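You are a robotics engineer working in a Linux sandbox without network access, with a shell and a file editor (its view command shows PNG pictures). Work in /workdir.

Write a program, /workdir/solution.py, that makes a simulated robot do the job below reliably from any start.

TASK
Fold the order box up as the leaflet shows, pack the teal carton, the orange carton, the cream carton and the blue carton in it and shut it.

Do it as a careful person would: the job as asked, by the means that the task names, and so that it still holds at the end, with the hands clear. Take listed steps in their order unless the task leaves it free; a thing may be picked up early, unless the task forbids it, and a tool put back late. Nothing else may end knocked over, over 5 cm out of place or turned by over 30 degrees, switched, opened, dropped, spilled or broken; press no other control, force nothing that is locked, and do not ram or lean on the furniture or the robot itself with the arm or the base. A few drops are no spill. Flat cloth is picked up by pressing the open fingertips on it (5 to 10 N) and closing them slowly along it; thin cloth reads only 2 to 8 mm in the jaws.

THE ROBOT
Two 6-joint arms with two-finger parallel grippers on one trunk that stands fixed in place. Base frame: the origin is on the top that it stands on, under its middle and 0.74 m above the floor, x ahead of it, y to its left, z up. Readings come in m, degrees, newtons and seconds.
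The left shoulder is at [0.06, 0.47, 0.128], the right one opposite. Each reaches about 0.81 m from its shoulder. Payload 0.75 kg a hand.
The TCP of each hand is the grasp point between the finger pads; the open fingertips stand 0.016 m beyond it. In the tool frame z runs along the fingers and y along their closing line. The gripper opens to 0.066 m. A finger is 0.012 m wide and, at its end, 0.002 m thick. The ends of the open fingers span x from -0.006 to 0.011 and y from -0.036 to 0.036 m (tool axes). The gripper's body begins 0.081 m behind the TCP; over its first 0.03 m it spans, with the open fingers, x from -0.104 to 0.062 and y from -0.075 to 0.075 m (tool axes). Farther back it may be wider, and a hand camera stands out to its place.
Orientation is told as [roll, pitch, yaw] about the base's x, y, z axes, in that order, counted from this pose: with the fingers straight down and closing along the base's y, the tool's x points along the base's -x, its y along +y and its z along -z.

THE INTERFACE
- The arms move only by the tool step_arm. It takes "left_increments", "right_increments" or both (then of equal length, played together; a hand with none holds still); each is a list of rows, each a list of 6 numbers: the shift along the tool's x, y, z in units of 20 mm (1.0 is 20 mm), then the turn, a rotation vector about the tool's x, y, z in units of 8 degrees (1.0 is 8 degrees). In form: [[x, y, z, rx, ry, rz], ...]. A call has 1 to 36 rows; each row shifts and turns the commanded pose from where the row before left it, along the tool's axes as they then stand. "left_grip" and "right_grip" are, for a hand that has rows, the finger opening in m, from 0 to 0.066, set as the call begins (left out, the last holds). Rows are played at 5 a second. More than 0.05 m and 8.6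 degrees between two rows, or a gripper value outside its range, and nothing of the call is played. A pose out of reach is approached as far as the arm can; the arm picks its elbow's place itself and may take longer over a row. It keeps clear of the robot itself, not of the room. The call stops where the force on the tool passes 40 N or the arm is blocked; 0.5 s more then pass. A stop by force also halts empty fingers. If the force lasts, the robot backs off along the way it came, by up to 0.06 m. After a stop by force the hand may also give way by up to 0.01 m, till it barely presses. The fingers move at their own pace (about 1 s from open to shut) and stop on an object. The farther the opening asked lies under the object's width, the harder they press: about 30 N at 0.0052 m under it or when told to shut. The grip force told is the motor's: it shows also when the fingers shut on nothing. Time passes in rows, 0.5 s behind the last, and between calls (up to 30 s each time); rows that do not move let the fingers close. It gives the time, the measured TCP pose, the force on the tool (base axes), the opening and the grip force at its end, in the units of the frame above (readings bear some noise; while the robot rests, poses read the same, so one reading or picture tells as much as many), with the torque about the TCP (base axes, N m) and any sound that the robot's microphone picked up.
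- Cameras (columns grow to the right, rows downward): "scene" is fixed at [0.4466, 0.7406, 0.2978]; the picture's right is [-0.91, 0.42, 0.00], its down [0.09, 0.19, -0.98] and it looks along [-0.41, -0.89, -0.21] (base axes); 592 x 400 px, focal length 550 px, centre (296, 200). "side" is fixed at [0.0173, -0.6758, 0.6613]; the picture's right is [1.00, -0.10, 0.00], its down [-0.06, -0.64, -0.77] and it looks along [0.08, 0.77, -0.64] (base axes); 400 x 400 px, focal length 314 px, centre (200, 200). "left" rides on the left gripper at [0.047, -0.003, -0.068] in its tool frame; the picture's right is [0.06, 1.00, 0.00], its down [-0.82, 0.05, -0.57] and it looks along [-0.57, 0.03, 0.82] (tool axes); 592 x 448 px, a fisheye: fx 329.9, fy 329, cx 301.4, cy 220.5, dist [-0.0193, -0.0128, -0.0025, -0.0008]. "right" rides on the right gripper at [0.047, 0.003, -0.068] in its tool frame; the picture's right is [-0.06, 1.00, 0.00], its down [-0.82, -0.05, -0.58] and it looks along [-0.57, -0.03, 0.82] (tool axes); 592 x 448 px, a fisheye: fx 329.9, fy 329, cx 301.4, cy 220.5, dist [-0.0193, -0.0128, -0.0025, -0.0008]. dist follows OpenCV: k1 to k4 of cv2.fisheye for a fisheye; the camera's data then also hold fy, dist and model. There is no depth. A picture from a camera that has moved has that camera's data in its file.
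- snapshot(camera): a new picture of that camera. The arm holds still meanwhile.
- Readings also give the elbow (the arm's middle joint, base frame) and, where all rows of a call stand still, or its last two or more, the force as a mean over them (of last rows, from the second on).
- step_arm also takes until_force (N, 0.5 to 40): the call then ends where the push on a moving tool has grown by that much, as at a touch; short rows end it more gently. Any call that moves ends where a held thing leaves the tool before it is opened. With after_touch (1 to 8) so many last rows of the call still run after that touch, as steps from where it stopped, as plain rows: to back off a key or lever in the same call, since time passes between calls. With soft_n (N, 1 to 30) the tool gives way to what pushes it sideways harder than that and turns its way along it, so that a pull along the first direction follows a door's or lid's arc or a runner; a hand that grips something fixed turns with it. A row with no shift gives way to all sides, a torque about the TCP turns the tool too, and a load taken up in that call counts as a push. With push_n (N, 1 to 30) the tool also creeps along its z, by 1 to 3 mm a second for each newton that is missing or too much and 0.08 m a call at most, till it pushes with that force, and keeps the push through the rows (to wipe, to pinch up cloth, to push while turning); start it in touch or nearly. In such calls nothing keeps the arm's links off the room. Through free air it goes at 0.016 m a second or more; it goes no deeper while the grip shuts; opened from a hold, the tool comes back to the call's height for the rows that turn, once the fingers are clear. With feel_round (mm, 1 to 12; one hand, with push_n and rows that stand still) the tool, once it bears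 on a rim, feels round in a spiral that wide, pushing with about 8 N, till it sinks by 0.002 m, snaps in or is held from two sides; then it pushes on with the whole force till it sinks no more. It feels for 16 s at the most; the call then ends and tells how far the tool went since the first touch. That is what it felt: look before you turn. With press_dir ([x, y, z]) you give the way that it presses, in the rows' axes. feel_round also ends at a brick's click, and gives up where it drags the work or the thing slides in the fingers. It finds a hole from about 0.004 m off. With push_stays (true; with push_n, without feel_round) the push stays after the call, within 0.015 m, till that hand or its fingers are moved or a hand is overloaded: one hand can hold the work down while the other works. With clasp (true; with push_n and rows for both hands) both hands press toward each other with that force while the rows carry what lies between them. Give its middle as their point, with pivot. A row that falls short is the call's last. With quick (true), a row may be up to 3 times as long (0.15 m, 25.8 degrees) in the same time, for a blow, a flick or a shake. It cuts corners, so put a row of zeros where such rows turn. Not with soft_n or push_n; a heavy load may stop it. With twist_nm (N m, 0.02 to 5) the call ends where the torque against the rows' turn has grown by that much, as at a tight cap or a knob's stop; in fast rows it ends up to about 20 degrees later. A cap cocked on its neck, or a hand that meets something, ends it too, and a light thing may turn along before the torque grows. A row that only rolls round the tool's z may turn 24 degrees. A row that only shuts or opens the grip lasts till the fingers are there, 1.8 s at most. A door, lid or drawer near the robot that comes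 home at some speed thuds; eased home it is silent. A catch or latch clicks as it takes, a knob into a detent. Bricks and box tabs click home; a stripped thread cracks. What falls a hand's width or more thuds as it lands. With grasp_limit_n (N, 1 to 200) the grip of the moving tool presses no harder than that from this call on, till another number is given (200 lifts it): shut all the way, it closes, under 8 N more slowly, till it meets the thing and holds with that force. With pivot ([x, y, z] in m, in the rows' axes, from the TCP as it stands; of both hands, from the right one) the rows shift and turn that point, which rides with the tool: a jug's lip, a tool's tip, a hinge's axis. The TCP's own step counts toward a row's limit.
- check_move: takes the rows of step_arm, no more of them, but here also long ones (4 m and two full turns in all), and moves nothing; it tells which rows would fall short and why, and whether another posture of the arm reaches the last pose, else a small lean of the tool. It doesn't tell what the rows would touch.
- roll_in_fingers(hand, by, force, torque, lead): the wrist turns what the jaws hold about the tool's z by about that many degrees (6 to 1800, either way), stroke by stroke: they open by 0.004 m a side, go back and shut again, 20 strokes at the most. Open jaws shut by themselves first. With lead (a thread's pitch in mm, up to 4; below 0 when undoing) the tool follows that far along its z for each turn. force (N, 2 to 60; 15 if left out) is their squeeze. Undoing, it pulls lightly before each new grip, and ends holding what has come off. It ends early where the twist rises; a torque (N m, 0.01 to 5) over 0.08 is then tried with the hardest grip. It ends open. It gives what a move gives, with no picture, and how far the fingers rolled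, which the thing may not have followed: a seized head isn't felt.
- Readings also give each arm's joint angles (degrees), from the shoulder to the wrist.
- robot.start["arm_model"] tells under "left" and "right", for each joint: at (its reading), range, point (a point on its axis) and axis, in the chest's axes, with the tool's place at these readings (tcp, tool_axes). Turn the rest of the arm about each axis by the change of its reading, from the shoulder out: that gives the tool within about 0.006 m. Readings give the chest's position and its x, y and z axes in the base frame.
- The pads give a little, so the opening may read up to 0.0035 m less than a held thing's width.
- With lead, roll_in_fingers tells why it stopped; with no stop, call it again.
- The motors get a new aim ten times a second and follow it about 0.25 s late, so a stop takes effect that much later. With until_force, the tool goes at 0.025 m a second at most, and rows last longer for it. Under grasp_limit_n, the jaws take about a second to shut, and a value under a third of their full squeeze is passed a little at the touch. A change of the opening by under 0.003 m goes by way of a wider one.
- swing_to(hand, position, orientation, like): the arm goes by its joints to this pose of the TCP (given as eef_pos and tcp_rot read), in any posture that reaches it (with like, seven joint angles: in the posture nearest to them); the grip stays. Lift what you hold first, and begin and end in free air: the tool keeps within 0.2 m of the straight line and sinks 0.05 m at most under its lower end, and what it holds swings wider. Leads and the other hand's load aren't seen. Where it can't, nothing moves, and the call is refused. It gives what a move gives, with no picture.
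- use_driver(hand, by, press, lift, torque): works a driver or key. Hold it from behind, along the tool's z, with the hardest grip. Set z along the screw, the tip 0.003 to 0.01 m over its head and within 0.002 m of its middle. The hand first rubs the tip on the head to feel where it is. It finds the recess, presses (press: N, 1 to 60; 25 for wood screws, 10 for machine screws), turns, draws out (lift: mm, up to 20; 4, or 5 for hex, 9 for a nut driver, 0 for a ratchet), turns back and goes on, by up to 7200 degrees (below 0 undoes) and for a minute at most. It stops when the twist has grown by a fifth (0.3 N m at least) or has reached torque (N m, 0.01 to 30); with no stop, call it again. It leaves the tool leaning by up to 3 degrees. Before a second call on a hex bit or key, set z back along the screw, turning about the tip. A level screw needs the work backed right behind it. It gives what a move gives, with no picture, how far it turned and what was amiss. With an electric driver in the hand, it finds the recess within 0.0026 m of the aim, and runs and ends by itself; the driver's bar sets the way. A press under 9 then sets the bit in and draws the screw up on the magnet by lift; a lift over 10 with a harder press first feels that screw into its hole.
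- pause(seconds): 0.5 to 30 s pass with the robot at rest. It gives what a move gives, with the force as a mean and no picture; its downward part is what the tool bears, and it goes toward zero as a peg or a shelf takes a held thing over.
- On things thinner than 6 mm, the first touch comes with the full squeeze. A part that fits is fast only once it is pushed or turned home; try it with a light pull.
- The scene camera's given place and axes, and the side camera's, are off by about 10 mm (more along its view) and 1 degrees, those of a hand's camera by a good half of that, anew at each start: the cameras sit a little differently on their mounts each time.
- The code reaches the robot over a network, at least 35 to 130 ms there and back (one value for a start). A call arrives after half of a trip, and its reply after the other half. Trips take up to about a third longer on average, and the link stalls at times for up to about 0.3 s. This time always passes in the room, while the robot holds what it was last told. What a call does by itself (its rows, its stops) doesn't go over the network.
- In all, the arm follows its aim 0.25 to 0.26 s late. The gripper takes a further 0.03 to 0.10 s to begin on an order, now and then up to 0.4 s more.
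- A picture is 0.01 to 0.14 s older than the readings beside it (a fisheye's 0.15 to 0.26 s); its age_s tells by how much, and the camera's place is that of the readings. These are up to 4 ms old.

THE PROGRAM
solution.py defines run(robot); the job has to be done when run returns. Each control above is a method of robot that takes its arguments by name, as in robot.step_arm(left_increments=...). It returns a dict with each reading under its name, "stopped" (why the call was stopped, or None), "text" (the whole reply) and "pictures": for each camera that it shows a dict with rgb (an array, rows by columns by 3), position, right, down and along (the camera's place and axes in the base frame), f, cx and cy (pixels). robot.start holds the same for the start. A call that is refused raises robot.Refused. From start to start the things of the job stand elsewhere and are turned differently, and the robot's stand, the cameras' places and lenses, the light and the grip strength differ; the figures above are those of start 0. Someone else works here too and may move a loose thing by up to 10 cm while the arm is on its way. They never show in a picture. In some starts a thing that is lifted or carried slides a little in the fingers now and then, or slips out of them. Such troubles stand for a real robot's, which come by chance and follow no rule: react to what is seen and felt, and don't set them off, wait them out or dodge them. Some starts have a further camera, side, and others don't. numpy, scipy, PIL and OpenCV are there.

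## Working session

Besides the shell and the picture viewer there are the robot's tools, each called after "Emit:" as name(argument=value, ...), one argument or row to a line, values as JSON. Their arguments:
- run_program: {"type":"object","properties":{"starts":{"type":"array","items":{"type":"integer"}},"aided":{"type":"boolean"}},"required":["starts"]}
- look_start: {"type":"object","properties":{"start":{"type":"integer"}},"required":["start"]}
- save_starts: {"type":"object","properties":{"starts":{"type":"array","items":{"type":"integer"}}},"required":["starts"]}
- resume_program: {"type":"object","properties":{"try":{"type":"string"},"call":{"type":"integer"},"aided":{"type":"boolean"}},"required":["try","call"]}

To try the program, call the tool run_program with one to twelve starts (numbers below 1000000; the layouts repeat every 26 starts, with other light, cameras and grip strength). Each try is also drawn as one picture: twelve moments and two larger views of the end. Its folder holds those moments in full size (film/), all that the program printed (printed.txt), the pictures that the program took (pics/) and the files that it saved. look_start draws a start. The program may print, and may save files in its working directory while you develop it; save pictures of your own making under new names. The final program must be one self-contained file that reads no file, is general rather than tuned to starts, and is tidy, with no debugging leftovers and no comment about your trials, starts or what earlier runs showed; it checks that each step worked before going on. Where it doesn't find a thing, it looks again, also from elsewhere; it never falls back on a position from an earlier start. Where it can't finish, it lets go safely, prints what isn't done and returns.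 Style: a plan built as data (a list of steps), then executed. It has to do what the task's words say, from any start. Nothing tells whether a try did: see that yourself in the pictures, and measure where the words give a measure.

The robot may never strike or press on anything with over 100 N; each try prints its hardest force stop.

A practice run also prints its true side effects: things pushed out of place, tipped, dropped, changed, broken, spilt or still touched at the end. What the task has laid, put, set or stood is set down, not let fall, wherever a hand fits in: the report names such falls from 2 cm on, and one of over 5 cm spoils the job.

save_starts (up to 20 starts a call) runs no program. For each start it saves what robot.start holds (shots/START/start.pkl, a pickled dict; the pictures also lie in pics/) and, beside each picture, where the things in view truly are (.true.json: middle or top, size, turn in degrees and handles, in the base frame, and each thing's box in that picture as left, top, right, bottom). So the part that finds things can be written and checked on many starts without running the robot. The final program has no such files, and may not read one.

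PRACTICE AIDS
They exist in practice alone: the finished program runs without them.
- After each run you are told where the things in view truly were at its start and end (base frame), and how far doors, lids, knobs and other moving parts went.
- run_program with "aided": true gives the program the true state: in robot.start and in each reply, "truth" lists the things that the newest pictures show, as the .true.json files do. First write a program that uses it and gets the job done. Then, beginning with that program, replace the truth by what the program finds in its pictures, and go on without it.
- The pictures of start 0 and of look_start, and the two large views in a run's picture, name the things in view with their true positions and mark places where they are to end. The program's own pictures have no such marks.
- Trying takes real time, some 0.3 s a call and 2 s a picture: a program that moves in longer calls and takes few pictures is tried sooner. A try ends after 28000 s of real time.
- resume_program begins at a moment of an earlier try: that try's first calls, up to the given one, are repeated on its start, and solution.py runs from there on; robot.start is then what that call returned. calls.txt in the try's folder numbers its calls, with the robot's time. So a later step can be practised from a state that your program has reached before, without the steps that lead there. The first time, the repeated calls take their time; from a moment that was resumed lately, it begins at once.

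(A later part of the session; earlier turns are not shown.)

```bash
cd /workdir; cat dev/p6_ways.py dev/p7_hands.py
```

```text
# ---------------------------------------------------------------- ways to place the hands (box frame)

HOVER = 0.065
LID_MIDDLE = 0.19
FRONT_LENGTH, FLAP_LENGTH = 0.101, 0.0398
PRISE_WIDTH, SCOOP_WIDTH = 0.06, 0.055
EVERYTHING = set(PANELS)


def crease_frame(name):
    """Origin on the table under the middle of a crease of the flat blank; x points across it toward the parent panel."""
    _, point, axis, _ = PANELS[name]
    inward = np.cross(axis, UP)
    return Pose(point * [1, 1, 0] + [0, LID_MIDDLE * ("wing" in name), 0], np.c_[inward, np.cross(UP, inward), UP])


def rear_finger(x, z, lean, spin, width, push=(0, 0), skew=0.0):
    """Hand pose in a crease frame that has the tip of the rear finger at x, z; for a width below 0, of the front finger."""
    R = hand_rot(skew, lean, spin)
    return Pose(np.array([x, 0, z]) + R[:, 1] * np.sign(spin) * width / 2, R, (push[0], 0, push[1]))


def on_arc(angle, radius, behind):
    """x and z of a point behind a panel that stands at an angle."""
    c, s = np.cos(np.radians(angle)), np.sin(np.radians(angle))
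    return -radius * c - behind * s, CARD / 2 + radius * s - behind * c


def arc_force(angle, along, across):
    c, s = np.cos(np.radians(angle)), np.sin(np.radians(angle))
    return along * c + across * s, -along * s + across * c


def astride(name, place, heading, spin, angles):
    """Hand pose with a panel between the fingertips, which lie at a place of the flat sheet and point along a heading on it."""
    z, y = rot_z(heading)[:, 0], UP * np.sign(spin)
    return panel_poses(angles)[name] @ Pose([*place, CARD / 2], np.c_[np.cross(y, z), y, z])


def with_hover(poses, height=HOVER):
    return [poses[0].shifted(UP * height)] + poses


def parking_place(arm):
    return Pose([0.27, arm.shoulder[1] * 0.85, 0.2], hand_rot(0))


def presses(places, states, touched, motions=(), leans=(15, 30, 42), hover=HOVER):
    """Shut fingers that press on a flat part at one of these places; with motions, they take it along."""
    turns = [(heading, lean, spin) for heading in range(0, 360, 30) for lean in (0, *leans) for spin in (0, 90, -90, 180)
             if lean or not spin]
    reaches = []
    for number, (u, v) in enumerate(places):
        for heading, lean, spin in turns:
            pose = Pose([u, v, CARD], hand_rot(heading, lean, spin))
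            poses = with_hover([pose], hover) + [motion @ pose for motion in motions]
            reaches.append(Reach(poses, 0.0, 0.002 * number + (lean / 42) ** 2 * 0.006))
    return reaches, states[:1] + states, touched


def clamps(angles, states, touched, motions=()):
    """Fingers that grip a wall from above: the rolled front wall, or else a side. With motions, they take it along."""
    if angles["top"] + angles["inner"] > 160:
        grips = [("front", (u, -0.095), 90, 0.0035) for u in (0, 0.04, -0.04, 0.07, -0.07)]
    else:
        grips = [(name, (su * 0.123, v), 90 + 90 * su, 0) for v in (0, 0.035, -0.035)
                 for name, su in (("left side", -1), ("right side", 1)) if angles[name] > 50]
    reaches = []
    for number, (name, place, heading, inward) in enumerate(grips):
        for tilt, spin in itertools.product((0, 15, -15, 30, -30, 42, -42), (1, -1)):
            pose = astride(name, place, heading + tilt, spin, angles).shifted([0, inward, 0])
            poses = with_hover([pose], 0.045) + [motion @ pose for motion in motions]
            reaches.append(Reach(poses, 0.03, 0.0005 * number + (tilt / 42) ** 2 * 0.004))
    return reaches, states[:1] + states, touched


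def moving_task(angles, motions):
    """One hand takes the box along by a wall; as long as it has none, both press on it."""
    if angles["left side"] > 50:
        return Task(angles, clamps(angles, [{}], EVERYTHING, motions))
    return Task(angles, *(presses(places, [{}], EVERYTHING, motions, (15, 30))
                          for places in ([(0, -0.03), (0.05, -0.03), (-0.05, -0.03)], [(0, 0.22), (0.05, 0.2), (-0.05, 0.2)])))


def prising(frame, spin, x, z, push=(0, 0)):
    """Hand pose with the rear fingertip at x, z; the front one stays just clear of the card till the hand has tilted over."""
    return frame @ rear_finger(x, z, 8.5 - min(20, 52 * z / PRISE_WIDTH), spin, PRISE_WIDTH, push)


def edge_height(name, angles):
    """How high a panel's free edge stands over the table."""
    _, point, axis, outline = PANELS[name]
    farthest = outline[(outline @ np.cross(UP, axis)[:2]).argmax()]
    return (panel_poses(angles)[name] @ [*farthest, 0])[2]


def carrying(frame, length, top):
    """Ways for the rear finger to get under a panel and carry it over: their poses, cost and style."""
    for spin, lean, skew in itertools.product((90, -90), (40, 32), (0, 12, -12, 25, -25, 35, -35)):
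        poses = [frame @ rear_finger(*on_arc(angle, radius, 0), lean, spin, SCOOP_WIDTH, skew=skew)
                 for angle, radius in ((0, length + 0.012), (top / 2, length - 0.01), (top, length - 0.01))]
        yield poses, abs(skew) / 5000 + (40 - lean) / 4000, dict(frame=frame, length=length, spin=spin, lean=lean, skew=skew)


def side_task(angles, name, top, **_):
    """A finger prises a side up by its edge, gets under it and carries it over."""
    frame, ears = crease_frame(name), [child for child in PANELS if PANELS[child][0] == name]
    reaches = [Reach(with_hover([prising(frame, style["spin"], *place) for place in ((-WALL, 0), (0.006 - WALL, 0.022))] + poses),
                     SCOOP_WIDTH, cost, **style) for poses, cost, style in carrying(frame, WALL, top)]
    states = [{name: angle} for angle in (0, 0, 30, 10, top / 2)] + [{name: top, **dict.fromkeys(ears, -45)}]
    places = [(frame @ [x, y, 0])[:2] for x, y in ((0.08, 0), (0.11, 0), (0.06, 0), (0.09, 0.025), (0.09, -0.025))]
    return Task(angles, (reaches, states, {name, "floor", *ears}), presses(places, states[::5], {"floor", "back"}),
                borne=[frame.p[:2], *places[3:]], push=frame.R[:, 0])


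def flap_task(angles, name, top, **_):
    """A finger gets under a flap of the raised lid and carries it over, while the other hand has the lid down on the table."""
    frame = crease_frame(name)
    if name == "flap":
        offsets, spots = (0.05, -0.05), ((0.046, 0), (0.046, 0.012), (0.046, -0.012))
    else:
        offsets, spots = (0,), ((0.08, 0), (0.065, 0.025), (0.065, -0.025), (0.1, 0))
    reaches = [Reach(with_hover(poses), SCOOP_WIDTH, cost, **style)
               for y in offsets for poses, cost, style in carrying(frame @ Pose([0, y, 0]), FLAP_LENGTH, top)]
    states = [{"floor": angles["back"], name: angle} for angle in (0, 0, top / 2, top)]
    places = [(frame @ [x, y, 0])[:2] for x, y in spots]
    return Task(angles, (reaches, states, {name, "lid"}), presses(places, states[::3], {"lid", name}, hover=0.08),
                borne=[(0.08, 0.24), (-0.08, 0.24)])


def ear_task(angles, name, top):
    """Fingers astride an ear turn it about its crease."""
    side, (su, sv) = PANELS[name][0], np.sign(PANELS[name][3][0])
    states = [{}, {name: 0}] + [{name: angle, side: 88} for angle in np.linspace(0, top, 5)[1:]]
    reaches = []
    for spin, tilt in itertools.product((1, -1), (0, 15, -15, 28)):
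        grip = dict(name=name, place=(su * 0.129, sv * 0.104), heading=90 + 90 * su + su * sv * tilt, spin=spin)
        poses = with_hover([astride(**grip, angles={**angles, **state}) for state in states[1:]], 0.04)
        reaches.append(Reach(poses, 0.02, abs(tilt) / 4000, grip=grip))
    places = [(-0.05 * su, 0), (0, -0.04 * sv), (0, 0.17)]
    return Task(angles, (reaches, states, {name, side}), presses(places, states[::5], {"floor", "lid"}), borne=places)


def roll_state(front, bend):
    """The inner wall's crease takes most of a bend till that wall meets the ears."""
    top = np.interp(bend, [0, 50, 145, 180], [0, 12, 20, 90])
    return {"front": front, "top": top, "inner": bend - top}


def inner_wall_fork(spin, front, bend):
    pose = astride("inner", (0, -0.136), 90, spin, roll_state(front, bend))
    return pose.shifted(0.004 * pose.R[:, 0])


def bend_task(angles):
    """Fingers prise the inner wall up, take it between them, bend it over and lift the front wall by it."""
    reaches, frame = [], crease_frame("front")
    for spin, bend in itertools.product((90, -90), (120, 113)):
        poses = [prising(frame, spin, -FRONT_LENGTH, 0), prising(frame, spin, 0.006 - FRONT_LENGTH, 0.034),
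                 frame @ rear_finger(-FRONT_LENGTH - 0.012, 0, 40, spin, SCOOP_WIDTH)]
        poses += [inner_wall_fork(spin, *state) for state in ((5, 45), (0, bend), (60, 52))]
        reaches.append(Reach(with_hover(poses), 0.04, (120 - bend) / 1500,
                             frame=frame, length=FRONT_LENGTH, spin=spin, lean=40, skew=0, bend=bend))
    states = [roll_state(*state) for state in ((0, 0), (0, 0), (20, 0), (8, 0), (5, 45), (0, 118), (60, 52))]
    places = [(0, 0.035), (0.03, 0.035), (-0.03, 0.035), (0.05, 0.025), (-0.05, 0.025)]
    return Task(angles, (reaches, states, {"front", "top", "inner", "floor"}), presses(places, states[::6], {"floor"}),
                borne=[frame.p[:2]], push=frame.R[:, 0])


# While the rear finger stands behind the raised front wall, the other one rolls the inner wall over the ears.
# Height of the rear fingertip, the hand's lean and its opening.
ROLL = [(0.044, 41, 0.058), (0.041, 35, 0.051), (0.035, 24, 0.048), (0.029, 13, 0.041), (0.025, 6, 0.032), (0.02, 2, 0.022), (0.016, 0, 0.013)]


def lifting_front(u, spin, angle, radius, behind):
    return (crease_frame("front") @ rear_finger(*on_arc(angle, radius, behind), 45, spin, OPEN)).shifted([u, 0, 0])


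def rolling(u, spin, height, lean, width):
    return (crease_frame("front") @ rear_finger(-0.0035, height, lean, spin, width)).shifted([u, 0, 0])


def roll_task(angles):
    """Fingers push the front wall up and roll the inner wall over the ears; the other hand then presses on its top."""
    reaches = []
    for u, spin in itertools.product((0, 0.03, -0.03), (90, -90)):
        poses = [lifting_front(u, spin, *stage) for stage in ((25, 0.064, 0.006), (25, 0.04, 0.006), (90, 0.046, 0.002))]
        reaches.append(Reach(with_hover(poses + [rolling(u, spin, *ROLL[i]) for i in (3, -1)]), 0.055, abs(u) / 20, u=u, spin=spin))
    states = [roll_state(*state) for state in ((25, 70), (25, 70), (25, 70), (90, 70), (90, 120), (90, 175))]
    tops = [Reach(with_hover([Pose([side * u, -0.066, 0.0545], hand_rot(90 + 90 * side + skew, lean, spin))], 0.03), 0.0,
                  (lean + abs(skew) / 2) / 8000)
            for side, u, skew, lean, spin in itertools.product((1, -1), (0.06, 0.078), (0, 25, -25, 45, -45), (0, 15, 28, 40), (90, -90))]
    return Task(angles, (reaches, states, {"front", "top", "inner", "floor"}),
                presses([(0, 0.04), (0.035, 0.04), (-0.035, 0.04), (0, 0.1)], states[::3], {"floor", "back"}),
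                (tops, states[-1:] * 2, EVERYTHING, -1))


def tipping(angle):
    """The motion of the box when it tips over its back crease."""
    return panel_poses({"floor": angle})["floor"]


def tipping_task(angles, top):
    """One hand holds the back wall down; the other one tips the box by its front wall, so that the back crease gives."""
    states = [{"floor": angle, "back": angle} for angle in (0, top / 2, top)]
    return Task(angles, clamps(angles, states, EVERYTHING, [tipping(top / 2), tipping(top)]),
                presses([(0, 0.088), (0.015, 0.088), (-0.015, 0.088)], states[::2], {"floor", "back", "lid"}), borne=[(0, 0.15)])


def gripping(carton, heading, lean, spin):
    """Hand pose across a carton, which is given by the middle of its underside, with x along its length."""
    return carton @ Pose([0, 0, 0.009], hand_rot(heading, lean, spin))


GRIPS = list(itertools.product((0, 180), (0, 12, 24), (0, 180)))


def packing_task(angles, hands, **_):
    """The hand on the tray's side reaches all places in the box."""
    reaches = [Reach(with_hover([gripping(place, *grip) for place in PLACES.values()], 0.07), 0.034, grip[1] / 4000)
               for grip in GRIPS]
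    return Task(angles, (reaches, [{}] * 5, EVERYTHING), hands=hands, fetching=True)


def carton_task(angles, carton, place):
    """A hand takes a carton from where it lies to its place in the box."""
    reaches = []
    for (heading, lean, spin), turned in itertools.product(GRIPS, (0, 180)):
        taking, setting = gripping(carton, heading + turned, lean, spin), gripping(place, heading, lean, spin)
        poses = [taking.shifted(UP * 0.07), taking.shifted(UP * 0.03), setting.shifted(UP * 0.07), setting]
        reaches.append(Reach(poses, 0.034, lean / 4000, grip=(heading + turned, lean, spin)))
    return Task(angles, (reaches, [{}] * 4, EVERYTHING))


def touching(angles, name, v, R):
    """Hand pose with the shut fingertips against the outside of a panel, on the box's middle line."""
    panel = panel_poses(angles)[name]
    return Pose(panel @ [0, v, -np.abs(panel.R[:, 2] @ R[:, :2]) @ [0.0052, 0.002]], R)


def lid_push(back, lid, lean, spin, skew):
    """Hand pose with the tip of the rear finger on the outside of the lid."""
    frame = crease_frame("back")
    x, _, z = frame.inv() @ (panel_poses({"back": back, "lid": lid})["lid"] @ [0, 0.237, -0.002])
    return frame @ rear_finger(x, z, lean, spin, SCOOP_WIDTH, skew=skew)


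RAISING = [(4, 0), (45, 0), (90, 0), (90, 25)]  # angles of the back wall and the lid


def raising_task(angles):
    """A finger gets under the sloping lid and pushes it past upright, so that its crease gives too."""
    reaches = []
    for spin, skew, lean in itertools.product((90, -90), (0, 20, -20, 35, -35), (40, 32)):
        poses = [lid_push(*stage, lean, spin, skew) for stage in RAISING]
        reaches.append(Reach([poses[0].shifted(-0.075 * poses[0].R[:, 2])] + poses, SCOOP_WIDTH,
                             abs(skew) / 8000 + (40 - lean) / 4000, style=(lean, spin, skew)))
    states = [{}] * 2 + [{"back": back, "lid": lid} for back, lid in RAISING[1:]]
    places = [(0, -0.015), (0.03, -0.02), (-0.03, -0.02), (0, -0.03), (0.055, -0.015), (-0.055, -0.015)]
    return Task(angles, (reaches, states, {"lid", "flap"}), presses(places, states[1:], {"floor"}))


# Angles of the back wall and the lid, the finger's place on the lid, and how far the hand has risen from its first lean to its last.
CLOSING = [(30, 0, 0.222, 0), (60, 0, 0.222, 0), (90, 0, 0.218, 0.2), (90, 40, 0.18, 0.6), (90, 64, 0.175, 0.85), (90, 90, 0.175, 1)]
# Place (v, z) and lean of the fingers whose flank stands against the front wall at first, and then turns the flap in.
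STOPPING = (-0.0745, 0.035, 45)
TUCKING = [(-0.108, 0.066, 7), (-0.09, 0.065, 8), (-0.071, 0.06, 20), (-0.055, 0.058, 33)]


def closing(stage, first, last, spin, skew):
    back, lid, v, part = (np.interp(stage, range(len(CLOSING)), column) for column in np.transpose(CLOSING))
    return touching({"back": back, "lid": lid}, "lid", v, hand_rot(skew - 90, first + (last - first) * part, spin))


def tucking(v, z, lean, tilt, spin, newtons=0):
    R = rot_x(lean) @ hand_rot(0, tilt, spin)
    return Pose([0, v - np.abs(R[1, :2]) @ [0.0052, 0.002], z], R, (0, newtons, 0))


def shut_task(angles):
    """Shut fingers push the lid over, while the other hand stands against the front wall and then tucks the flap in."""
    reaches, stops = [], []
    for style in itertools.product((50, 40), (15, 32), (0, 90, -90), (0, 20, -20, 40, -40)):
        poses = [closing(stage, *style) for stage in range(len(CLOSING))]
        reaches.append(Reach(with_hover([poses[0].shifted([0, 0.025, 0])] + poses, 0.04), 0.0,
                             abs(style[3]) / 8000 + (50 - style[0]) / 5000, style=style))
    states = [{}] * 3 + [{"back": back, "lid": lid} for back, lid, *_ in CLOSING[1:]]
    for style in itertools.product((0, 18, -18, 32, -32), (0, 180, 90, -90)):
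        poses = [tucking(*stage, *style) for stage in (STOPPING, TUCKING[1], TUCKING[-1])]
        stops.append(Reach([poses[0].shifted([0, -0.025, 0.05])] + poses, 0.0, abs(style[0]) / 6000 + 0.003 * (style[1] == -90), style=style))
    return Task(angles, (reaches, states, {"lid", "flap"}),
                (stops, [states[2], states[5], states[6], {**states[6], "flap": 105}], {"front", "top", "inner", "flap", "lid"}, -2))


# ---------------------------------------------------------------- the hands

DETOURS = sorted((np.array([x * far, y * far, z]) for x, y in itertools.product((0, 1, -1), repeat=2)
                  for far, z in ((0.04, 0.05), (0.08, 0.08), (0.13, 0.1), (0.05, 0.15))), key=np.linalg.norm)


class Hands:
    """Travel, holding and the other moves that all steps share."""

    def __init__(self, robot):
        self.rig = Rig(robot)
        self.arms = list(self.rig.arms.values())
        self.box, self.angles, self.cartons, self.room, self.holder = None, dict.fromkeys(PANELS, 0.0), {}, None, None

    def move(self, paths, **options):
        """Leads the arms through poses of the box frame."""
        self.rig.move({arm: [self.box @ pose for pose in path] for arm, path in paths.items()}, **options)

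    def other(self, arm):
        return self.arms[arm is self.arms[0]]

    def choose(self, task):
        return task.choose(self.arms, self.box, self.room)

    @staticmethod
    def points_of(arm):
        return arm_points(arm, arm.q, arm.tip, arm.width)

    def find_way(self, arm, tip, q):
        """Stops of a free way to a pose of the base frame: direct, or by a place above or beside one of its ends or both."""
        blocks, others = panel_blocks(self.box, self.angles).values(), cKDTree(self.points_of(self.other(arm)))

        def room_at(joints):
            points = np.vstack([arm_points(arm, q, arm.true_tool(q, arm.way) @ Pose(TIP), arm.width) for q in joints])
            return min(others.query(points, distance_upper_bound=ROOMY)[0].min() - 0.004, points[:, 2].min(),
                       self.room.gaps(points).min(), *(gaps_to_block(points, *block).min() for block in blocks))

        def is_free(a, b):
            count = 3 + int(np.abs(b - a).max() / 0.13 + np.abs(b - a)[:3].max() / 0.05)
            return room_at(np.linspace(a, b, count)[1:-1]) > wanted

        def places_near(end, seed):
            for detour in DETOURS:
                with contextlib.suppress(Trouble):
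                    joints = arm.joints_for(end.shifted(detour), seed, arm.way)
                    if room_at([joints]) > 0.008 and is_free(seed, joints):
                        yield end.shifted(detour), joints

        wanted = np.clip(0.7 * room_at([arm.q, q]), 0.001, 0.008)
        if is_free(arm.q, q):
            return [(tip, q)]
        outward, inward = [], []
        for first, last in itertools.zip_longest(places_near(arm.tip, arm.q), places_near(tip, q)):
            ways = [[stop] for stop in (last, first) if stop]
            outward += [first] if first else []
            ways += [[stop, last] for stop in outward[-4:] if last] + [[first, stop] for stop in inward[-3:] if first]
            inward += [last] if last else []
            for stops in ways:
                joints = [arm.q] + [stop[1] for stop in stops] + [q]
                if all(is_free(a, b) for a, b in zip(joints[len(stops) - 1:], joints[len(stops):3])):
                    return stops + [(tip, q)]
        return None

    def travel(self, arm, tip, q, needs=None):
        """Swings an arm to a pose of the base frame. The other arm makes way for this, and for the points needed afterward."""
        other = self.other(arm)
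        stops = self.find_way(arm, tip, q)
        crowded = needs is not None and gap_between(needs, self.points_of(other)) < 0.014
        if (crowded or not stops) and needs is not None and other is not self.holder:
            self.park(other)
            stops = self.find_way(arm, tip, q)
        if not stops:
            raise Trouble(f"the {arm.name} arm finds no free way")
        for stop in stops:
            self.rig.swing(arm, *stop)

    def park(self, arm):
        tip = parking_place(arm)
        if arm.goal.gap(tip)[0] > 0.01:
            self.travel(arm, tip, arm.joints_along(tip)[0])

    def lift(self, arm, by=HOVER, **options):
        here = arm.goal.pressing(0)
        self.rig.move({arm: [here, here.shifted(UP * by)]}, pace=0.03, **options)

    def land(self, arm, path, **options):
        """Comes down gently on the last pose of a path; returns how much higher than that it has come to rest."""
        end = path[-1]
        self.move({arm: path[:-1] + [end.shifted(UP * z) for z in (0.016, 0.008, 0.004, 0.001)] + [end.shifted(UP * -0.002).pressing(1)]},
                  pace=0.015, **options)
        return arm.tip.p[2] - (self.box @ end).p[2]

    def let_go(self):
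        """Takes the holding hand off the box."""
        arm, self.holder = self.holder, None
        if arm.width > 0.0008:
            self.rig.move({arm: [arm.goal.pressing(0)] * 2}, grip={arm: 0.03})
        self.lift(arm)

    def withdraw(self, arm):
        """Takes a hand back along its fingers from whatever it touches."""
        here = arm.tip
        if arm.width < 0.015 and len(arm.load):
            arm.load = arm.load[:0]
        if arm.width > 0.0008 and not len(arm.load):
            with contextlib.suppress(Trouble):
                self.rig.move({arm: [here] * 2}, grip={arm: min(arm.width + 0.01, OPEN)}, grasp_limit_n=200)
        for away in (0.02 * UP - 0.05 * here.R[:, 2], 0.06 * UP, 0.02 * UP) if here.p[2] < 0.12 else ():
            with contextlib.suppress(Trouble):
                self.rig.move({arm: [here, here.shifted(away)]})
                break
        self.rig.sync(arm)
```

```bash
cd /workdir; sed -n 1,250p dev/p9_job.py
```

```text
# ---------------------------------------------------------------- the job

class Job(Eyes):
    """The steps of the job."""

    def go_over(self, reach):
        """Brings a hand to where its reach begins and makes sure that the box is still there."""
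        self.travel(reach.arm, self.box @ reach.poses[0], reach.q[0], np.vstack(reach.points))
        expected = self.box
        self.look([reach.arm])
        if np.any(np.greater(expected.gap(self.box), (0.014, 6))):
            raise Moved("the box is not where it was")

    def hold_down(self, reach, newtons):
        """Presses the shut fingers on the box; returns their pose."""
        self.go_over(reach)
        pose = reach.poses[1]
        pose = pose.shifted(UP * self.land(reach.arm, [pose], grip={reach.arm: 0.0})).pressing(newtons)
        self.move({reach.arm: [pose]})
        self.holder = reach.arm
        return pose

    def clamp(self, reach, newtons):
        """Grips the front wall and presses it down."""
        arm, pose = reach.arm, reach.poses[1]
        self.go_over(reach)
        self.move({arm: [reach.poses[0]] * 2 + [pose.shifted(UP * 0.002)]}, grip={arm: 0.03}, pace=0.012)
        self.move({arm: [pose.shifted(UP * 0.002)] * 3 + [pose.shifted(UP * 0.002).pressing(newtons)]}, grip={arm: 0.0})
        self.holder = arm

    def bring(self, chart):
        """Moves the box till the hands can get at it for a task."""
        for _ in range(8):
            cell, room = cell_of(self.box), chart.task.room_at(self.arms, self.box, self.room)
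            if cramp_cost(room) + chart.later[cell] <= chart.moving[cell] + chart.effort * MOVE_COST:
                return
            self.shift(chart.route(self.box))

    def shift(self, route):
        """Takes the box along stations, as far as one hold on it reaches."""
        print('   shift',np.round(self.box.p[:2]*1e3),round(self.box.yaw),'->',np.round(route[-1].p[:2]*1e3),round(route[-1].yaw),len(route))
        way = [self.box] + route
        for _ in range(2):
            way[1:-1] = [a.toward(c, 0.5).toward(b, 0.34) for a, b, c in zip(way, way[1:], way[2:])]
        motions = [self.box.inv() @ place for place in way[1:]]
        while True:
            try:
                work, *helps = self.choose(moving_task(self.angles, motions[::-2][::-1]))
                break
            except Trouble:
                if len(motions) == 1:
                    raise
                motions = motions[:len(motions) * 2 // 3]
        if helps:
            self.slide([work, *helps], motions)
        else:
            self.clamp(work, 0)
            self.move({work.arm: [motion @ work.poses[1].shifted(UP * 0.002) for motion in motions]}, pace=0.018, swing=7)
        self.box = self.box @ motions[-1]
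        self.let_go()
        self.look(self.arms if helps else [work.arm])

    def slide(self, reaches, motions):
        """Both hands press on the flat blank and take it along; the one that has farther to go presses harder."""
        ways = [motions[-1] @ reach.poses[1].p - reach.poses[1].p for reach in reaches]
        lengths = np.linalg.norm(ways, axis=1)
        paths = {}
        for reach, way, length in zip(reaches, ways, lengths):
            pose = self.hold_down(reach, 5 + 7 * length / lengths.max())
            pull = 9 * way / max(length, 0.01) * length / lengths.max()
            paths[reach.arm] = [Pose((motion @ pose).p, (motion @ pose).R, pose.push + pull) for motion in motions]
        self.move(paths, pace=0.012, swing=4)
        self.lift(reaches[0].arm)

    def rear_tip(self, work):
        """Where the rear fingertip is, in the crease frame."""
        return (self.box @ work.frame).inv() @ (work.arm.tip @ [0, -np.sign(work.spin) * work.arm.width / 2, 0])

    def prise(self, work, lifting=6.0, squeeze=11.5):
        """Presses a finger pad against a flat panel's edge and lifts it by friction, till the crease gives.

        The jaws, closing with a limited force, keep the pad pressed on however the arms give way."""
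        arm, length, rise = work.arm, work.length, min(0.58 * work.length, 0.036)

        def at(x, z, push=(0, 0)):
            return prising(work.frame, work.spin, x - length, z, push).shifted(UP * table)

        table = 0.0
        self.land(arm, [at(-0.005, 0.001)], grip={arm: PRISE_WIDTH})
        table, push = self.rear_tip(work)[2], 1.2 * squeeze
        self.move({arm: [at(-0.005 * (1 - k), 0, (push * k, -3 - 0.3 * push * k)) for k in (0.33, 0.67, 1)]})
        o = f'prise z0={table*1e3:.1f} g{arm.squeeze}'
        for _ in range(3):
            if arm.squeeze > 0.45 * squeeze:
                break
            push += min(7, 2.6 * (0.55 * squeeze - arm.squeeze))
            self.move({arm: [at(0, 0, (push, -3 - 0.25 * push))]}); o += f' g{arm.squeeze}'
        o += f' N{push:.0f} at{(self.rear_tip(work)+[length,0,0])*1e3} z{((self.box @ work.frame).inv() @ arm.tip).R[:,2]}'
        arc = [at(length - np.sqrt(length ** 2 - z ** 2), z, (push, lifting * min(1, z / 0.008) - push * z / length))
               for z in np.linspace(0, rise, 9)[1:]]
        self.move({arm: [self.box.inv() @ arm.goal] * 4 + arc}, pace=0.008, wait=2, grip={arm: 0.0}, grasp_limit_n=squeeze)
        o += f' -> g{arm.squeeze} w{arm.width*1e3:.0f} at{self.rear_tip(work)*1e3} {self.rig.robot.ang()}'
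        self.move({arm: [at(0, rise), at(-0.003, 0.06), work.poses[0]]}, pace=0.015, grip={arm: min(arm.width + 0.005, OPEN)}, grasp_limit_n=200)
        print(o)

    def prise_up(self, name, work, hold, **style):
        self.hold_down(hold, 23)
        self.go_over(work)
        for _ in range(4):
            if edge_height(name, self.angles) < 0.0045:
                self.prise(work, **style)
                self.look([work.arm], [name] if "side" in name else ["front", "top", "inner"])
        if edge_height(name, self.angles) < 0.0045:
            raise Trouble(f"the {name} does not come up")

    @staticmethod
    def scooping(work, x, z, push=(0, 0)):
        return work.frame @ rear_finger(x, z, work.lean, work.spin, SCOOP_WIDTH, push, work.skew)

    def scoop(self, work, onward):
        """Gets the rear finger under a prised panel and goes on through places of the crease frame."""
        length = work.length
        table = self.land(work.arm, [self.scooping(work, -length - 0.012, 0.035), self.scooping(work, -length - 0.005, 0.0015)],
                          grip={work.arm: SCOOP_WIDTH}, swing=7.7)
        report(self.rig, f'land {table*1e3:.1f}', self.box, [work.arm])
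        under = [(x - length, z + max(table, -0.0015)) for x, z in ((-0.004, 0.003), (-0.001, 0.004), (0.002, 0.005), (0.005, 0.006))]
        self.move({work.arm: [self.scooping(work, *place) for place in under + onward]}, pace=0.012)
        report(self.rig, 'top', self.box)

    def carry_over(self, work, top, seconds, first):
        """Folds a panel far past upright and holds it there, so that it springs back to about upright."""
        arm, length = work.arm, work.length

        def place(angle, newtons=4.5):
            radius = length - np.interp(angle, [20, 55, 120, 145], [0.006, 0.011, 0.011, 0.008])
            return *on_arc(angle, radius, np.interp(angle, [10, 50], [0.005, 0.002])), arc_force(angle, 0, newtons)

        first([place(angle) for angle in np.linspace(0.85 / length, top - 12, 16)])
        for angle, newtons in ((top - 6, 5), (top, 6), (top, 10), (top, 15), (top, 20)):
            x, _, z = self.rear_tip(work)
            print('   over', newtons, np.degrees(np.arctan2(z - CARD / 2, -x)) + 6, np.hypot(x, z), arm.force, self.rig.robot.ang())
            if np.degrees(np.arctan2(z - CARD / 2, -x)) + 6 > top - 3:
                break
            if np.linalg.norm(arm.force) > 27:
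                self.rig.pause(2)
            self.move({arm: [self.scooping(work, *place(angle, newtons))]}, wait=2)
        self.rig.pause(seconds)
        report(self.rig, 'held', self.box)
        back = [place(angle, 0) for angle in np.linspace(top, 60, 7)]
        self.move({arm: [self.scooping(work, *place) for place in back + [(-length, 0.045), (-length, 0.08)]]})

    def fold_side(self, work, hold, name, top, seconds):
        self.prise_up(name, work, hold)
        self.carry_over(work, top, seconds, lambda places: self.scoop(work, places))

    def fold_flap(self, work, hold, name, top, seconds):
        """Lets the lid hover till a finger is under the flap's edge, then presses it down on the table."""
        self.go_over(hold)
        pose = hold.poses[1]
        pose = pose.shifted(UP * self.land(hold.arm, [pose], grip={hold.arm: 0.0}))
        report(self.rig, 'lid down', self.box, [hold.arm])
        self.move({hold.arm: [pose.shifted(UP * 0.012)]})
        self.holder, self.angles["floor"] = hold.arm, self.angles["back"]
        self.go_over(work)
        self.scoop(work, [])

        def first(places):
            self.move({hold.arm: [pose.shifted(UP * 0.006).pressing(4), pose.pressing(12), pose.pressing(22)],
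                       work.arm: [self.scooping(work, *places[0])]}, wait=1)
            report(self.rig, 'pressed', self.box)
            self.move({work.arm: [self.scooping(work, *place) for place in places[1:4]]}, pace=0.012)
            report(self.rig, 'first', self.box)
            self.move({work.arm: [self.scooping(work, *place) for place in places[4:]]}, pace=0.012)

        self.carry_over(work, top, seconds, first)

    def fold_ear(self, work, hold, name, top):
        arm, side = work.arm, PANELS[name][0]
        self.hold_down(hold, 14)
        self.go_over(work)

        def at(angle, upright=88.0):
            return astride(**work.grip, angles={name: angle, side: upright})

        start = max(self.angles[name], 0)
        first = Pose(at(self.angles[name], self.angles[side]).p, at(start, self.angles[side]).R)
        self.move({arm: [first.shifted(UP * 0.03), first.shifted(UP * 0.03), first]}, grip={arm: 0.04}, pace=0.01)
        self.move({arm: [first] * 2 + [at(angle) for angle in np.linspace(start, top, 23)]}, grip={arm: 0.001}, pace=0.008, swing=7.7)
        report(self.rig, 'ear', self.box)
        self.rig.pause(2)
        self.move({arm: [at(angle) for angle in np.linspace(top, 86, 12)[1:]]}, swing=7.7)
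        self.move({arm: [at(86), at(86), at(86).shifted(UP * 0.045)]}, grip={arm: 0.025}, pace=0.015)

    def bend_front(self, work, hold):
        """Bends the inner wall over, pressed on the table so that the narrow top panel stays flat, and lifts the front wall by it."""
        arm = work.arm

        def fork(front, bend, push=(0, 0)):
            pose = inner_wall_fork(work.spin, front, bend)
            return Pose(pose.p, pose.R, (0, *push))

        self.prise_up("inner", work, hold, lifting=4.0)
        self.scoop(work, [(-0.089, 0.014, (0, 2)), (-0.081, 0.026, (1, 2)), (-0.076, 0.029, (2, 2)), (-0.061, 0.013, (3, 0))])
        self.move({arm: [fork(5, 45)]}, grip={arm: 0.001}, pace=0.007, wait=2)
        report(self.rig, 'fork', self.box)
        self.move({arm: [fork(0, bend, (0, -15)) for bend in np.linspace(52, 90, 6)]}, swing=7.7)
        report(self.rig, 'half', self.box)
        self.move({arm: [fork(0, bend, (0, -15)) for bend in np.linspace(90, work.bend, 7)[1:]]}, swing=7.7)
        report(self.rig, 'bent', self.box)
        self.rig.pause(4)
        self.move({arm: [fork(front, 112 - front, arc_force(front, 0, 5)) for front in (3, 12, 25, 45, 60)]}, pace=0.008, wait=2)
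        report(self.rig, 'lifted', self.box)
        last = fork(28, 62)
        self.move({arm: [fork(44, 58), last]}, swing=7.7)
        self.move({arm: [last, last, last.shifted(-0.06 * last.R[:, 2])]}, grip={arm: 0.04}, pace=0.015)

    def roll_front(self, work, hold, press):
        """Pushes the front wall up, rolls the inner wall over and holds it there while the other hand presses it home."""
        arm = work.arm
        self.hold_down(hold, 18)
        self.go_over(work)
        found = max(self.angles["front"], 18)
        stages = [(found, 0.064, 0.006), (found, 0.04, 0.005)] + [(angle, 0.04 + angle / 15000, 0.002) for angle in np.linspace(found, 90, 9)[1:]]
        path = [lifting_front(work.u, work.spin, *stage) for stage in stages]
        self.move({arm: [path[0].shifted(UP * 0.04)] * 2 + path[:2]}, grip={arm: OPEN}, pace=0.012)
        report(self.rig, 'under', self.box, [arm])
        self.move({arm: path[2:]}, pace=0.012)
        report(self.rig, 'up', self.box, [arm])
        for stage in ROLL:
            self.move({arm: [rolling(work.u, work.spin, *stage)]}, grip={arm: stage[2]}, pace=0.007)
            report(self.rig, f'roll {stage}', self.box, [arm])
        home = rolling(work.u, work.spin, *ROLL[-1])
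        home = home.shifted([0, -0.0682 - home.p[1], 0])
        self.move({arm: [home] * 4}, grip={arm: 0.0})
        report(self.rig, 'home', self.box)
        for newtons in (-12, 8, -16):
            if arm.width > 0.0105:
                self.move({arm: [home.pressing(newtons)] * 2 + [home]})
                report(self.rig, f'wiggle {newtons}', self.box)
        if not 0.006 < arm.width < 0.012:
            raise Trouble("the inner wall does not come up to the ears")
        self.move({arm: [home]}, grip={arm: 0.0}, grasp_limit_n=16)
        self.angles.update({"front": 90, "top": 60, "inner": 120, "left side": 90, "right side": 90})
        self.let_go()
        self.holder = arm
        self.travel(press.arm, self.box @ press.poses[0], press.q[0])
        top, clicks = press.poses[1], self.rig.clicks
        top, low = top.shifted(UP * (self.land(press.arm, [top]) - 0.002)), home.shifted(UP * -0.002).pressing(6)
```

```bash
cd /workdir; sed -n 250,430p dev/p9_job.py; cat dev/p9_plan.py
```

```text
        top, low = top.shifted(UP * (self.land(press.arm, [top]) - 0.002)), home.shifted(UP * -0.002).pressing(6)
        report(self.rig, 'landed', self.box)
        self.move({press.arm: [top.pressing(27)], arm: [low]}, wait=1)
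        report(self.rig, 'press', self.box)
        for limit in (10, 6):
            self.move({arm: [low] * 3}, grip={arm: 0.0}, grasp_limit_n=limit)
            report(self.rig, f'limit {limit}', self.box)
        if self.rig.clicks < clicks + 2:
            self.move({press.arm: [top.shifted(UP * -0.0015).pressing(30)]}, wait=2)
            report(self.rig, 'press', self.box)
        self.move({arm: [home] * 5}, grip={arm: 0.055}, grasp_limit_n=200)
        report(self.rig, 'open', self.box)
        self.move({press.arm: [top, top.shifted(UP * 0.06)], arm: [home, home.shifted(UP * 0.07)]})
        self.holder = None

    def crease_back(self, work, hold, top):
        """Tips the box against the held back wall; once it stands again, the back wall and the lid slope up."""
        arm, rest = work.arm, 0.6 * (top - 14)
        self.hold_down(hold, 20)
        self.go_over(work)
        self.clamp(work, 0)
        self.holder, grip = hold.arm, work.poses[1].shifted(UP * 0.002)
        for angles in (np.linspace(0, 18, 5)[1:], np.linspace(18, top, 4)[1:]):
            self.move({arm: [(tipping(angle) @ grip).pressing(-3) for angle in angles]}, pace=0.012)
            report(self.rig, 'tip', self.box)
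        self.rig.pause(2)
        last = tipping(rest) @ grip
        self.move({arm: [tipping((top + rest) / 2) @ grip, last]}, pace=0.012)
        report(self.rig, 'back', self.box)
        self.move({arm: [last] * 3 + [last.shifted(-0.05 * last.R[:, 2])]}, grip={arm: 0.03}, pace=0.015)

    def raise_lid(self, work, hold):
        arm = work.arm
        self.hold_down(hold, 16)
        self.go_over(work)
        arc = [lid_push(*stage, *work.style) for a, b in zip(RAISING, RAISING[1:]) for stage in np.linspace(a, b, 4, endpoint=False)]
        self.move({arm: work.poses[:1] * 3 + arc + work.poses[-1:]}, grip={arm: SCOOP_WIDTH}, pace=0.018)
        report(self.rig, 'raised', self.box)
        self.rig.pause(3)
        last = lid_push(62, 0, *work.style)
        self.move({arm: arc[:5:-1] + [last, last.shifted(-0.06 * last.R[:, 2])]}, pace=0.025)

    def pack(self, _, name, hands):
        expected = self.cartons.get(name) or self.find_carton(name)
        work, = self.choose(carton_task(self.angles, self.box.inv() @ expected, PLACES[name]))
        arm = work.arm
        self.travel(arm, self.box @ work.poses[0], work.q[0], np.vstack(work.points))
        if arm.width < OPEN - 0.002:
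            self.rig.move({arm: [arm.goal] * 2}, grip={arm: OPEN})
        carton = self.find_carton(name, arm)
        if np.any(np.greater(expected.gap(carton), (0.025, 20))):
            raise Moved(f"the {name} carton is not where it was")
        self.taking = gripping(carton, *work.grip)
        self.rig.move({arm: [self.taking.shifted(UP * 0.04), self.taking]}, pace=0.015)
        report(self.rig, 'down', self.box, [arm])
        self.rig.move({arm: [self.taking] * 5}, grip={arm: 0.0}, grasp_limit_n=18)
        report(self.rig, 'grip', self.box, [arm])
        del self.cartons[name]
        if abs(arm.width + 0.001 - CARTONS[name][1]) > 0.005:
            raise Trouble(f"the fingers have missed the {name} carton")
        corners = np.array(list(itertools.product(np.linspace(-0.5, 0.5, 4), (-0.5, 0, 0.5), (0, 1)))) * CARTONS[name]
        arm.load = (self.taking.inv() @ carton) @ corners
        setting = work.poses[3] @ Pose(-(arm.tip.inv() @ self.taking.p) * [1, 0, 1])
        self.lift(arm, 0.06)
        self.travel(arm, self.box @ work.poses[2], work.q[2], np.vstack(work.points))
        self.look([arm])
        inward = [0, -0.3 * PLACES[name].p[1], 0]
        self.move({arm: [setting.shifted(UP * z + inward) for z in (0.065, 0.028)] + [setting.shifted(UP * 0.026)]}, pace=0.015, wait=1)
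        self.put_down(arm, (self.box @ setting).shifted((arm.goal.p - arm.tip.p) * [0.7, 0.7, 0]))
        self.cartons[name] = self.box @ PLACES[name]
        print('   carton', self.box.inv() @ self.find_carton(name, arm).p * 1e3)
        self.find_carton(name, arm)

    def put_down(self, arm, pose):
        self.rig.move({arm: [pose.shifted(UP * z) for z in (0.016, 0.008, 0.003, -0.001)]}, pace=0.015)
        report(self.rig, 'set', self.box, [arm])
        arm.load = arm.load[:0]
        self.rig.move({arm: [pose] * 3 + [pose.shifted(UP * z) for z in (0.02, 0.07)]},
                      grip={arm: min(arm.width + 0.008, OPEN)}, grasp_limit_n=200, pace=0.015)

    def shut(self, work, stop):
        """Pushes the lid over, tucks its flap in with the flank of the other hand, and presses it down till it is level."""
        arm = work.arm
        self.go_over(stop)
        self.move({stop.arm: [stop.poses[1].shifted([0, -0.012, 0.012]), stop.poses[1]]}, grip={stop.arm: 0.0}, pace=0.012)
        self.holder = stop.arm
        self.go_over(work)
        off = {arm: 0.0, stop.arm: 0.0}

        def lid(angle, newtons=4):
            return closing(np.interp(angle, [40, 64, 90], [3, 4, 5]), *work.style).pressing(newtons).shifted(UP * off[arm])

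        def tuck(*stage, newtons=0):
            return tucking(*stage, *stop.style, newtons).shifted(UP * off[stop.arm])

        self.move({arm: work.poses[1:3] + [closing(stage, *work.style) for stage in np.linspace(0, 2, 7)]}, grip={arm: 0.0}, pace=0.015)
        report(self.rig, 'push', self.box)
        self.move({arm: [closing(stage, *work.style).pressing(4 * (stage - 2)) for stage in np.linspace(2, 3, 4)] + [lid(56)]}, pace=0.012)
        report(self.rig, 'push', self.box)
        self.move({stop.arm: [tuck(*TUCKING[0]).shifted(UP * 0.008), tuck(*TUCKING[0])]})
        off = {each: each.goal.p[2] - each.tip.p[2] for each in off}
        report(self.rig, 'ready', self.box)
        self.move({arm: [lid(64)], stop.arm: [tuck(*TUCKING[0])]}, pace=0.008)
        report(self.rig, 'ready', self.box)
        for stage, newtons in zip(TUCKING[1:], (1, 3, 3.5)):
            self.move({stop.arm: [tuck(*stage, newtons=newtons)]}, pace=0.008)
            report(self.rig, 'tuck', self.box)
        v, z, lean = TUCKING[-1]
        for angle, back in ((69, 0), (74, 0), (79, 0.006)):
            self.move({arm: [lid(angle, 7)], stop.arm: [tuck(v - back, z, lean, newtons=3.5)]}, pace=0.006)
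            report(self.rig, f'tuck {angle}', self.box)
        pose = lid(80, 5)
        self.move({arm: [pose], stop.arm: [tuck(v - 0.04, z + 0.004, lean)]}, pace=0.008)
        report(self.rig, 'out', self.box)
        for _ in range(7):
            high = arm.tip.p[2] - work.poses[-1].p[2]
            if high > 0.0006:
                pose = pose.shifted(-UP * np.clip(high, 0.0015, 0.003))
                self.move({arm: [pose]}, wait=1)
                report(self.rig, f'push {high*1e3:.1f}', self.box, [arm])
        self.rig.pause(3)
        self.move({arm: [lid(90, 0).shifted(UP * 0.015), lid(90, 0).shifted([0, 0.06, 0.09])], stop.arm: [stop.poses[0]]})
        self.holder = None

    def recover(self, step):
        """Takes the hands off the box, puts a carton back where it was taken, and looks how things stand."""
        self.holder, self.angles["floor"] = None, 0.0
        for arm in sorted(self.arms, key=lambda arm: arm.goal.push[2], reverse=True):
            self.withdraw(arm)
        for arm in self.arms:
            if len(arm.load):
                above = self.taking.shifted(UP * 0.06)
                self.travel(arm, above, arm.joints_along(above)[0])
                self.put_down(arm, self.taking)
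        self.look(self.arms, step.result)

    def is_done(self, step):
        name = step.settings.get("name")
        if name in CARTONS:
            return name in self.cartons and np.all(np.abs(self.box.inv() @ self.cartons[name].p) < [0.08, 0.055, 0.03])
        return all(sum(self.angles[name] for name in names.split(" + ")) >= least for names, least in step.least.items())

    def do(self, step, chart):
        """Does a step and checks it. After a failure it is tried again, then also with the box at another place."""
        failures = 0
        for _ in range(8):
            try:
                self.bring(chart)
                getattr(self, step.action)(*self.choose(chart.task), **step.settings)
                self.angles.update(step.result, floor=0.0)
                if self.holder:
                    self.let_go()
                if step.result:
                    self.look(self.arms, step.result)
                failures += 1
            except Trouble as trouble:
                print(f"{step.words}: {trouble}")
                self.recover(step)
                failures += not isinstance(trouble, Moved)
            self.say(step.words)
            if self.is_done(step):
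                return
            if failures >= 2:
                chart.avoid(self.box)
            if failures >= 5:
                break
        raise Trouble("it does not work")

    def clear_hands(self):
        """Sets down what a hand still holds and takes both away from the box."""
        self.holder = None
        for arm in self.arms:
            with contextlib.suppress(Trouble):
                if len(arm.load):
                    self.put_down(arm, arm.tip.shifted(UP * (0.01 - arm.tip.p[2])))
                self.withdraw(arm)
        for arm in self.arms * 2 if self.room else ():
            with contextlib.suppress(Trouble):
                self.park(arm)


# ---------------------------------------------------------------- the plan

Step = collections.namedtuple("Step", "words task action settings result least")


def make_plan(packer):
    """The steps: their names, how the hands can do them, what they do, the angles that they leave and the least that will do."""
    plan = [Step(f"fold the {side} side up", side_task, "fold_side", dict(name=f"{side} side", top=152, seconds=8),
                 {f"{side} side": 90, f"{side} front ear": -32, f"{side} back ear": -32}, {f"{side} side": 84})
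            for side in ("left", "right")]
    plan += [Step(f"turn the {ear} in", ear_task, "fold_ear", dict(name=ear, top=160), {ear: 86}, {ear: 72})
             for ear in ("right front ear", "right back ear", "left back ear", "left front ear")]
    plan += [Step("bend the front wall up", bend_task, "bend_front", {}, roll_state(25, 60), {"front": 15, "top + inner": 45}),
             Step("roll the inner wall into its slots", roll_task, "roll_front", {},
                  {**roll_state(90, 180), "left side": 90, "right side": 90}, {"front": 82, "top + inner": 165}),
             Step("crease the back wall", tipping_task, "crease_back", dict(top=33), {"back": 11}, {"back": 5})]
    plan += [Step(f"fold the {name} up", flap_task, "fold_flap", dict(name=name, top=top, seconds=seconds), {name: rest}, {name: least})
             for name, top, seconds, rest, least in (("flap", 116, 1, 60, 48), ("left wing", 160, 6, 90, 82), ("right wing", 160, 6, 90, 82))]
    plan += [Step("raise the lid", raising_task, "raise_lid", {}, {"back": 48, "lid": 6}, {"back": 30})]
    plan += [Step(f"pack the {name} carton", packing_task, "pack", dict(name=name, hands=[packer]), {}, {}) for name in CARTONS]
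    plan += [Step("shut the lid", shut_task, "shut", {}, {"back": 90, "lid": 90, "flap": 88}, {"back": 80, "back + lid": 175})]
    return plan


def make_charts(plan, angles, arms, room):
    """A chart for each step, worked out from the last one back."""
    befores, charts, later = [], [], np.zeros([len(axis) for axis in STATIONS])
    for step in plan:
        befores.append(angles)
        angles = {**angles, **step.result}
    for step, before in zip(plan[::-1], befores[::-1]):
        same = step.task is packing_task and step is not plan[-2]
        charts.insert(0, charts[0] if same else Chart(step.task(before, **step.settings), before, arms, room, later))
        later = charts[0].total
    return charts


def run(robot):
    job, plan = Job(robot), None
    try:
        job.survey()
        plan = make_plan(job.packer)
        for step, chart in zip(list(plan), make_charts(plan, job.angles, job.arms, job.room)):
            job.do(step, chart)
            plan.remove(step)
    except Trouble as trouble:
        print(f"Stopped: {trouble}. Not done: {', '.join(step.words for step in plan) if plan else 'the whole job'}.")
    job.clear_hands()
```

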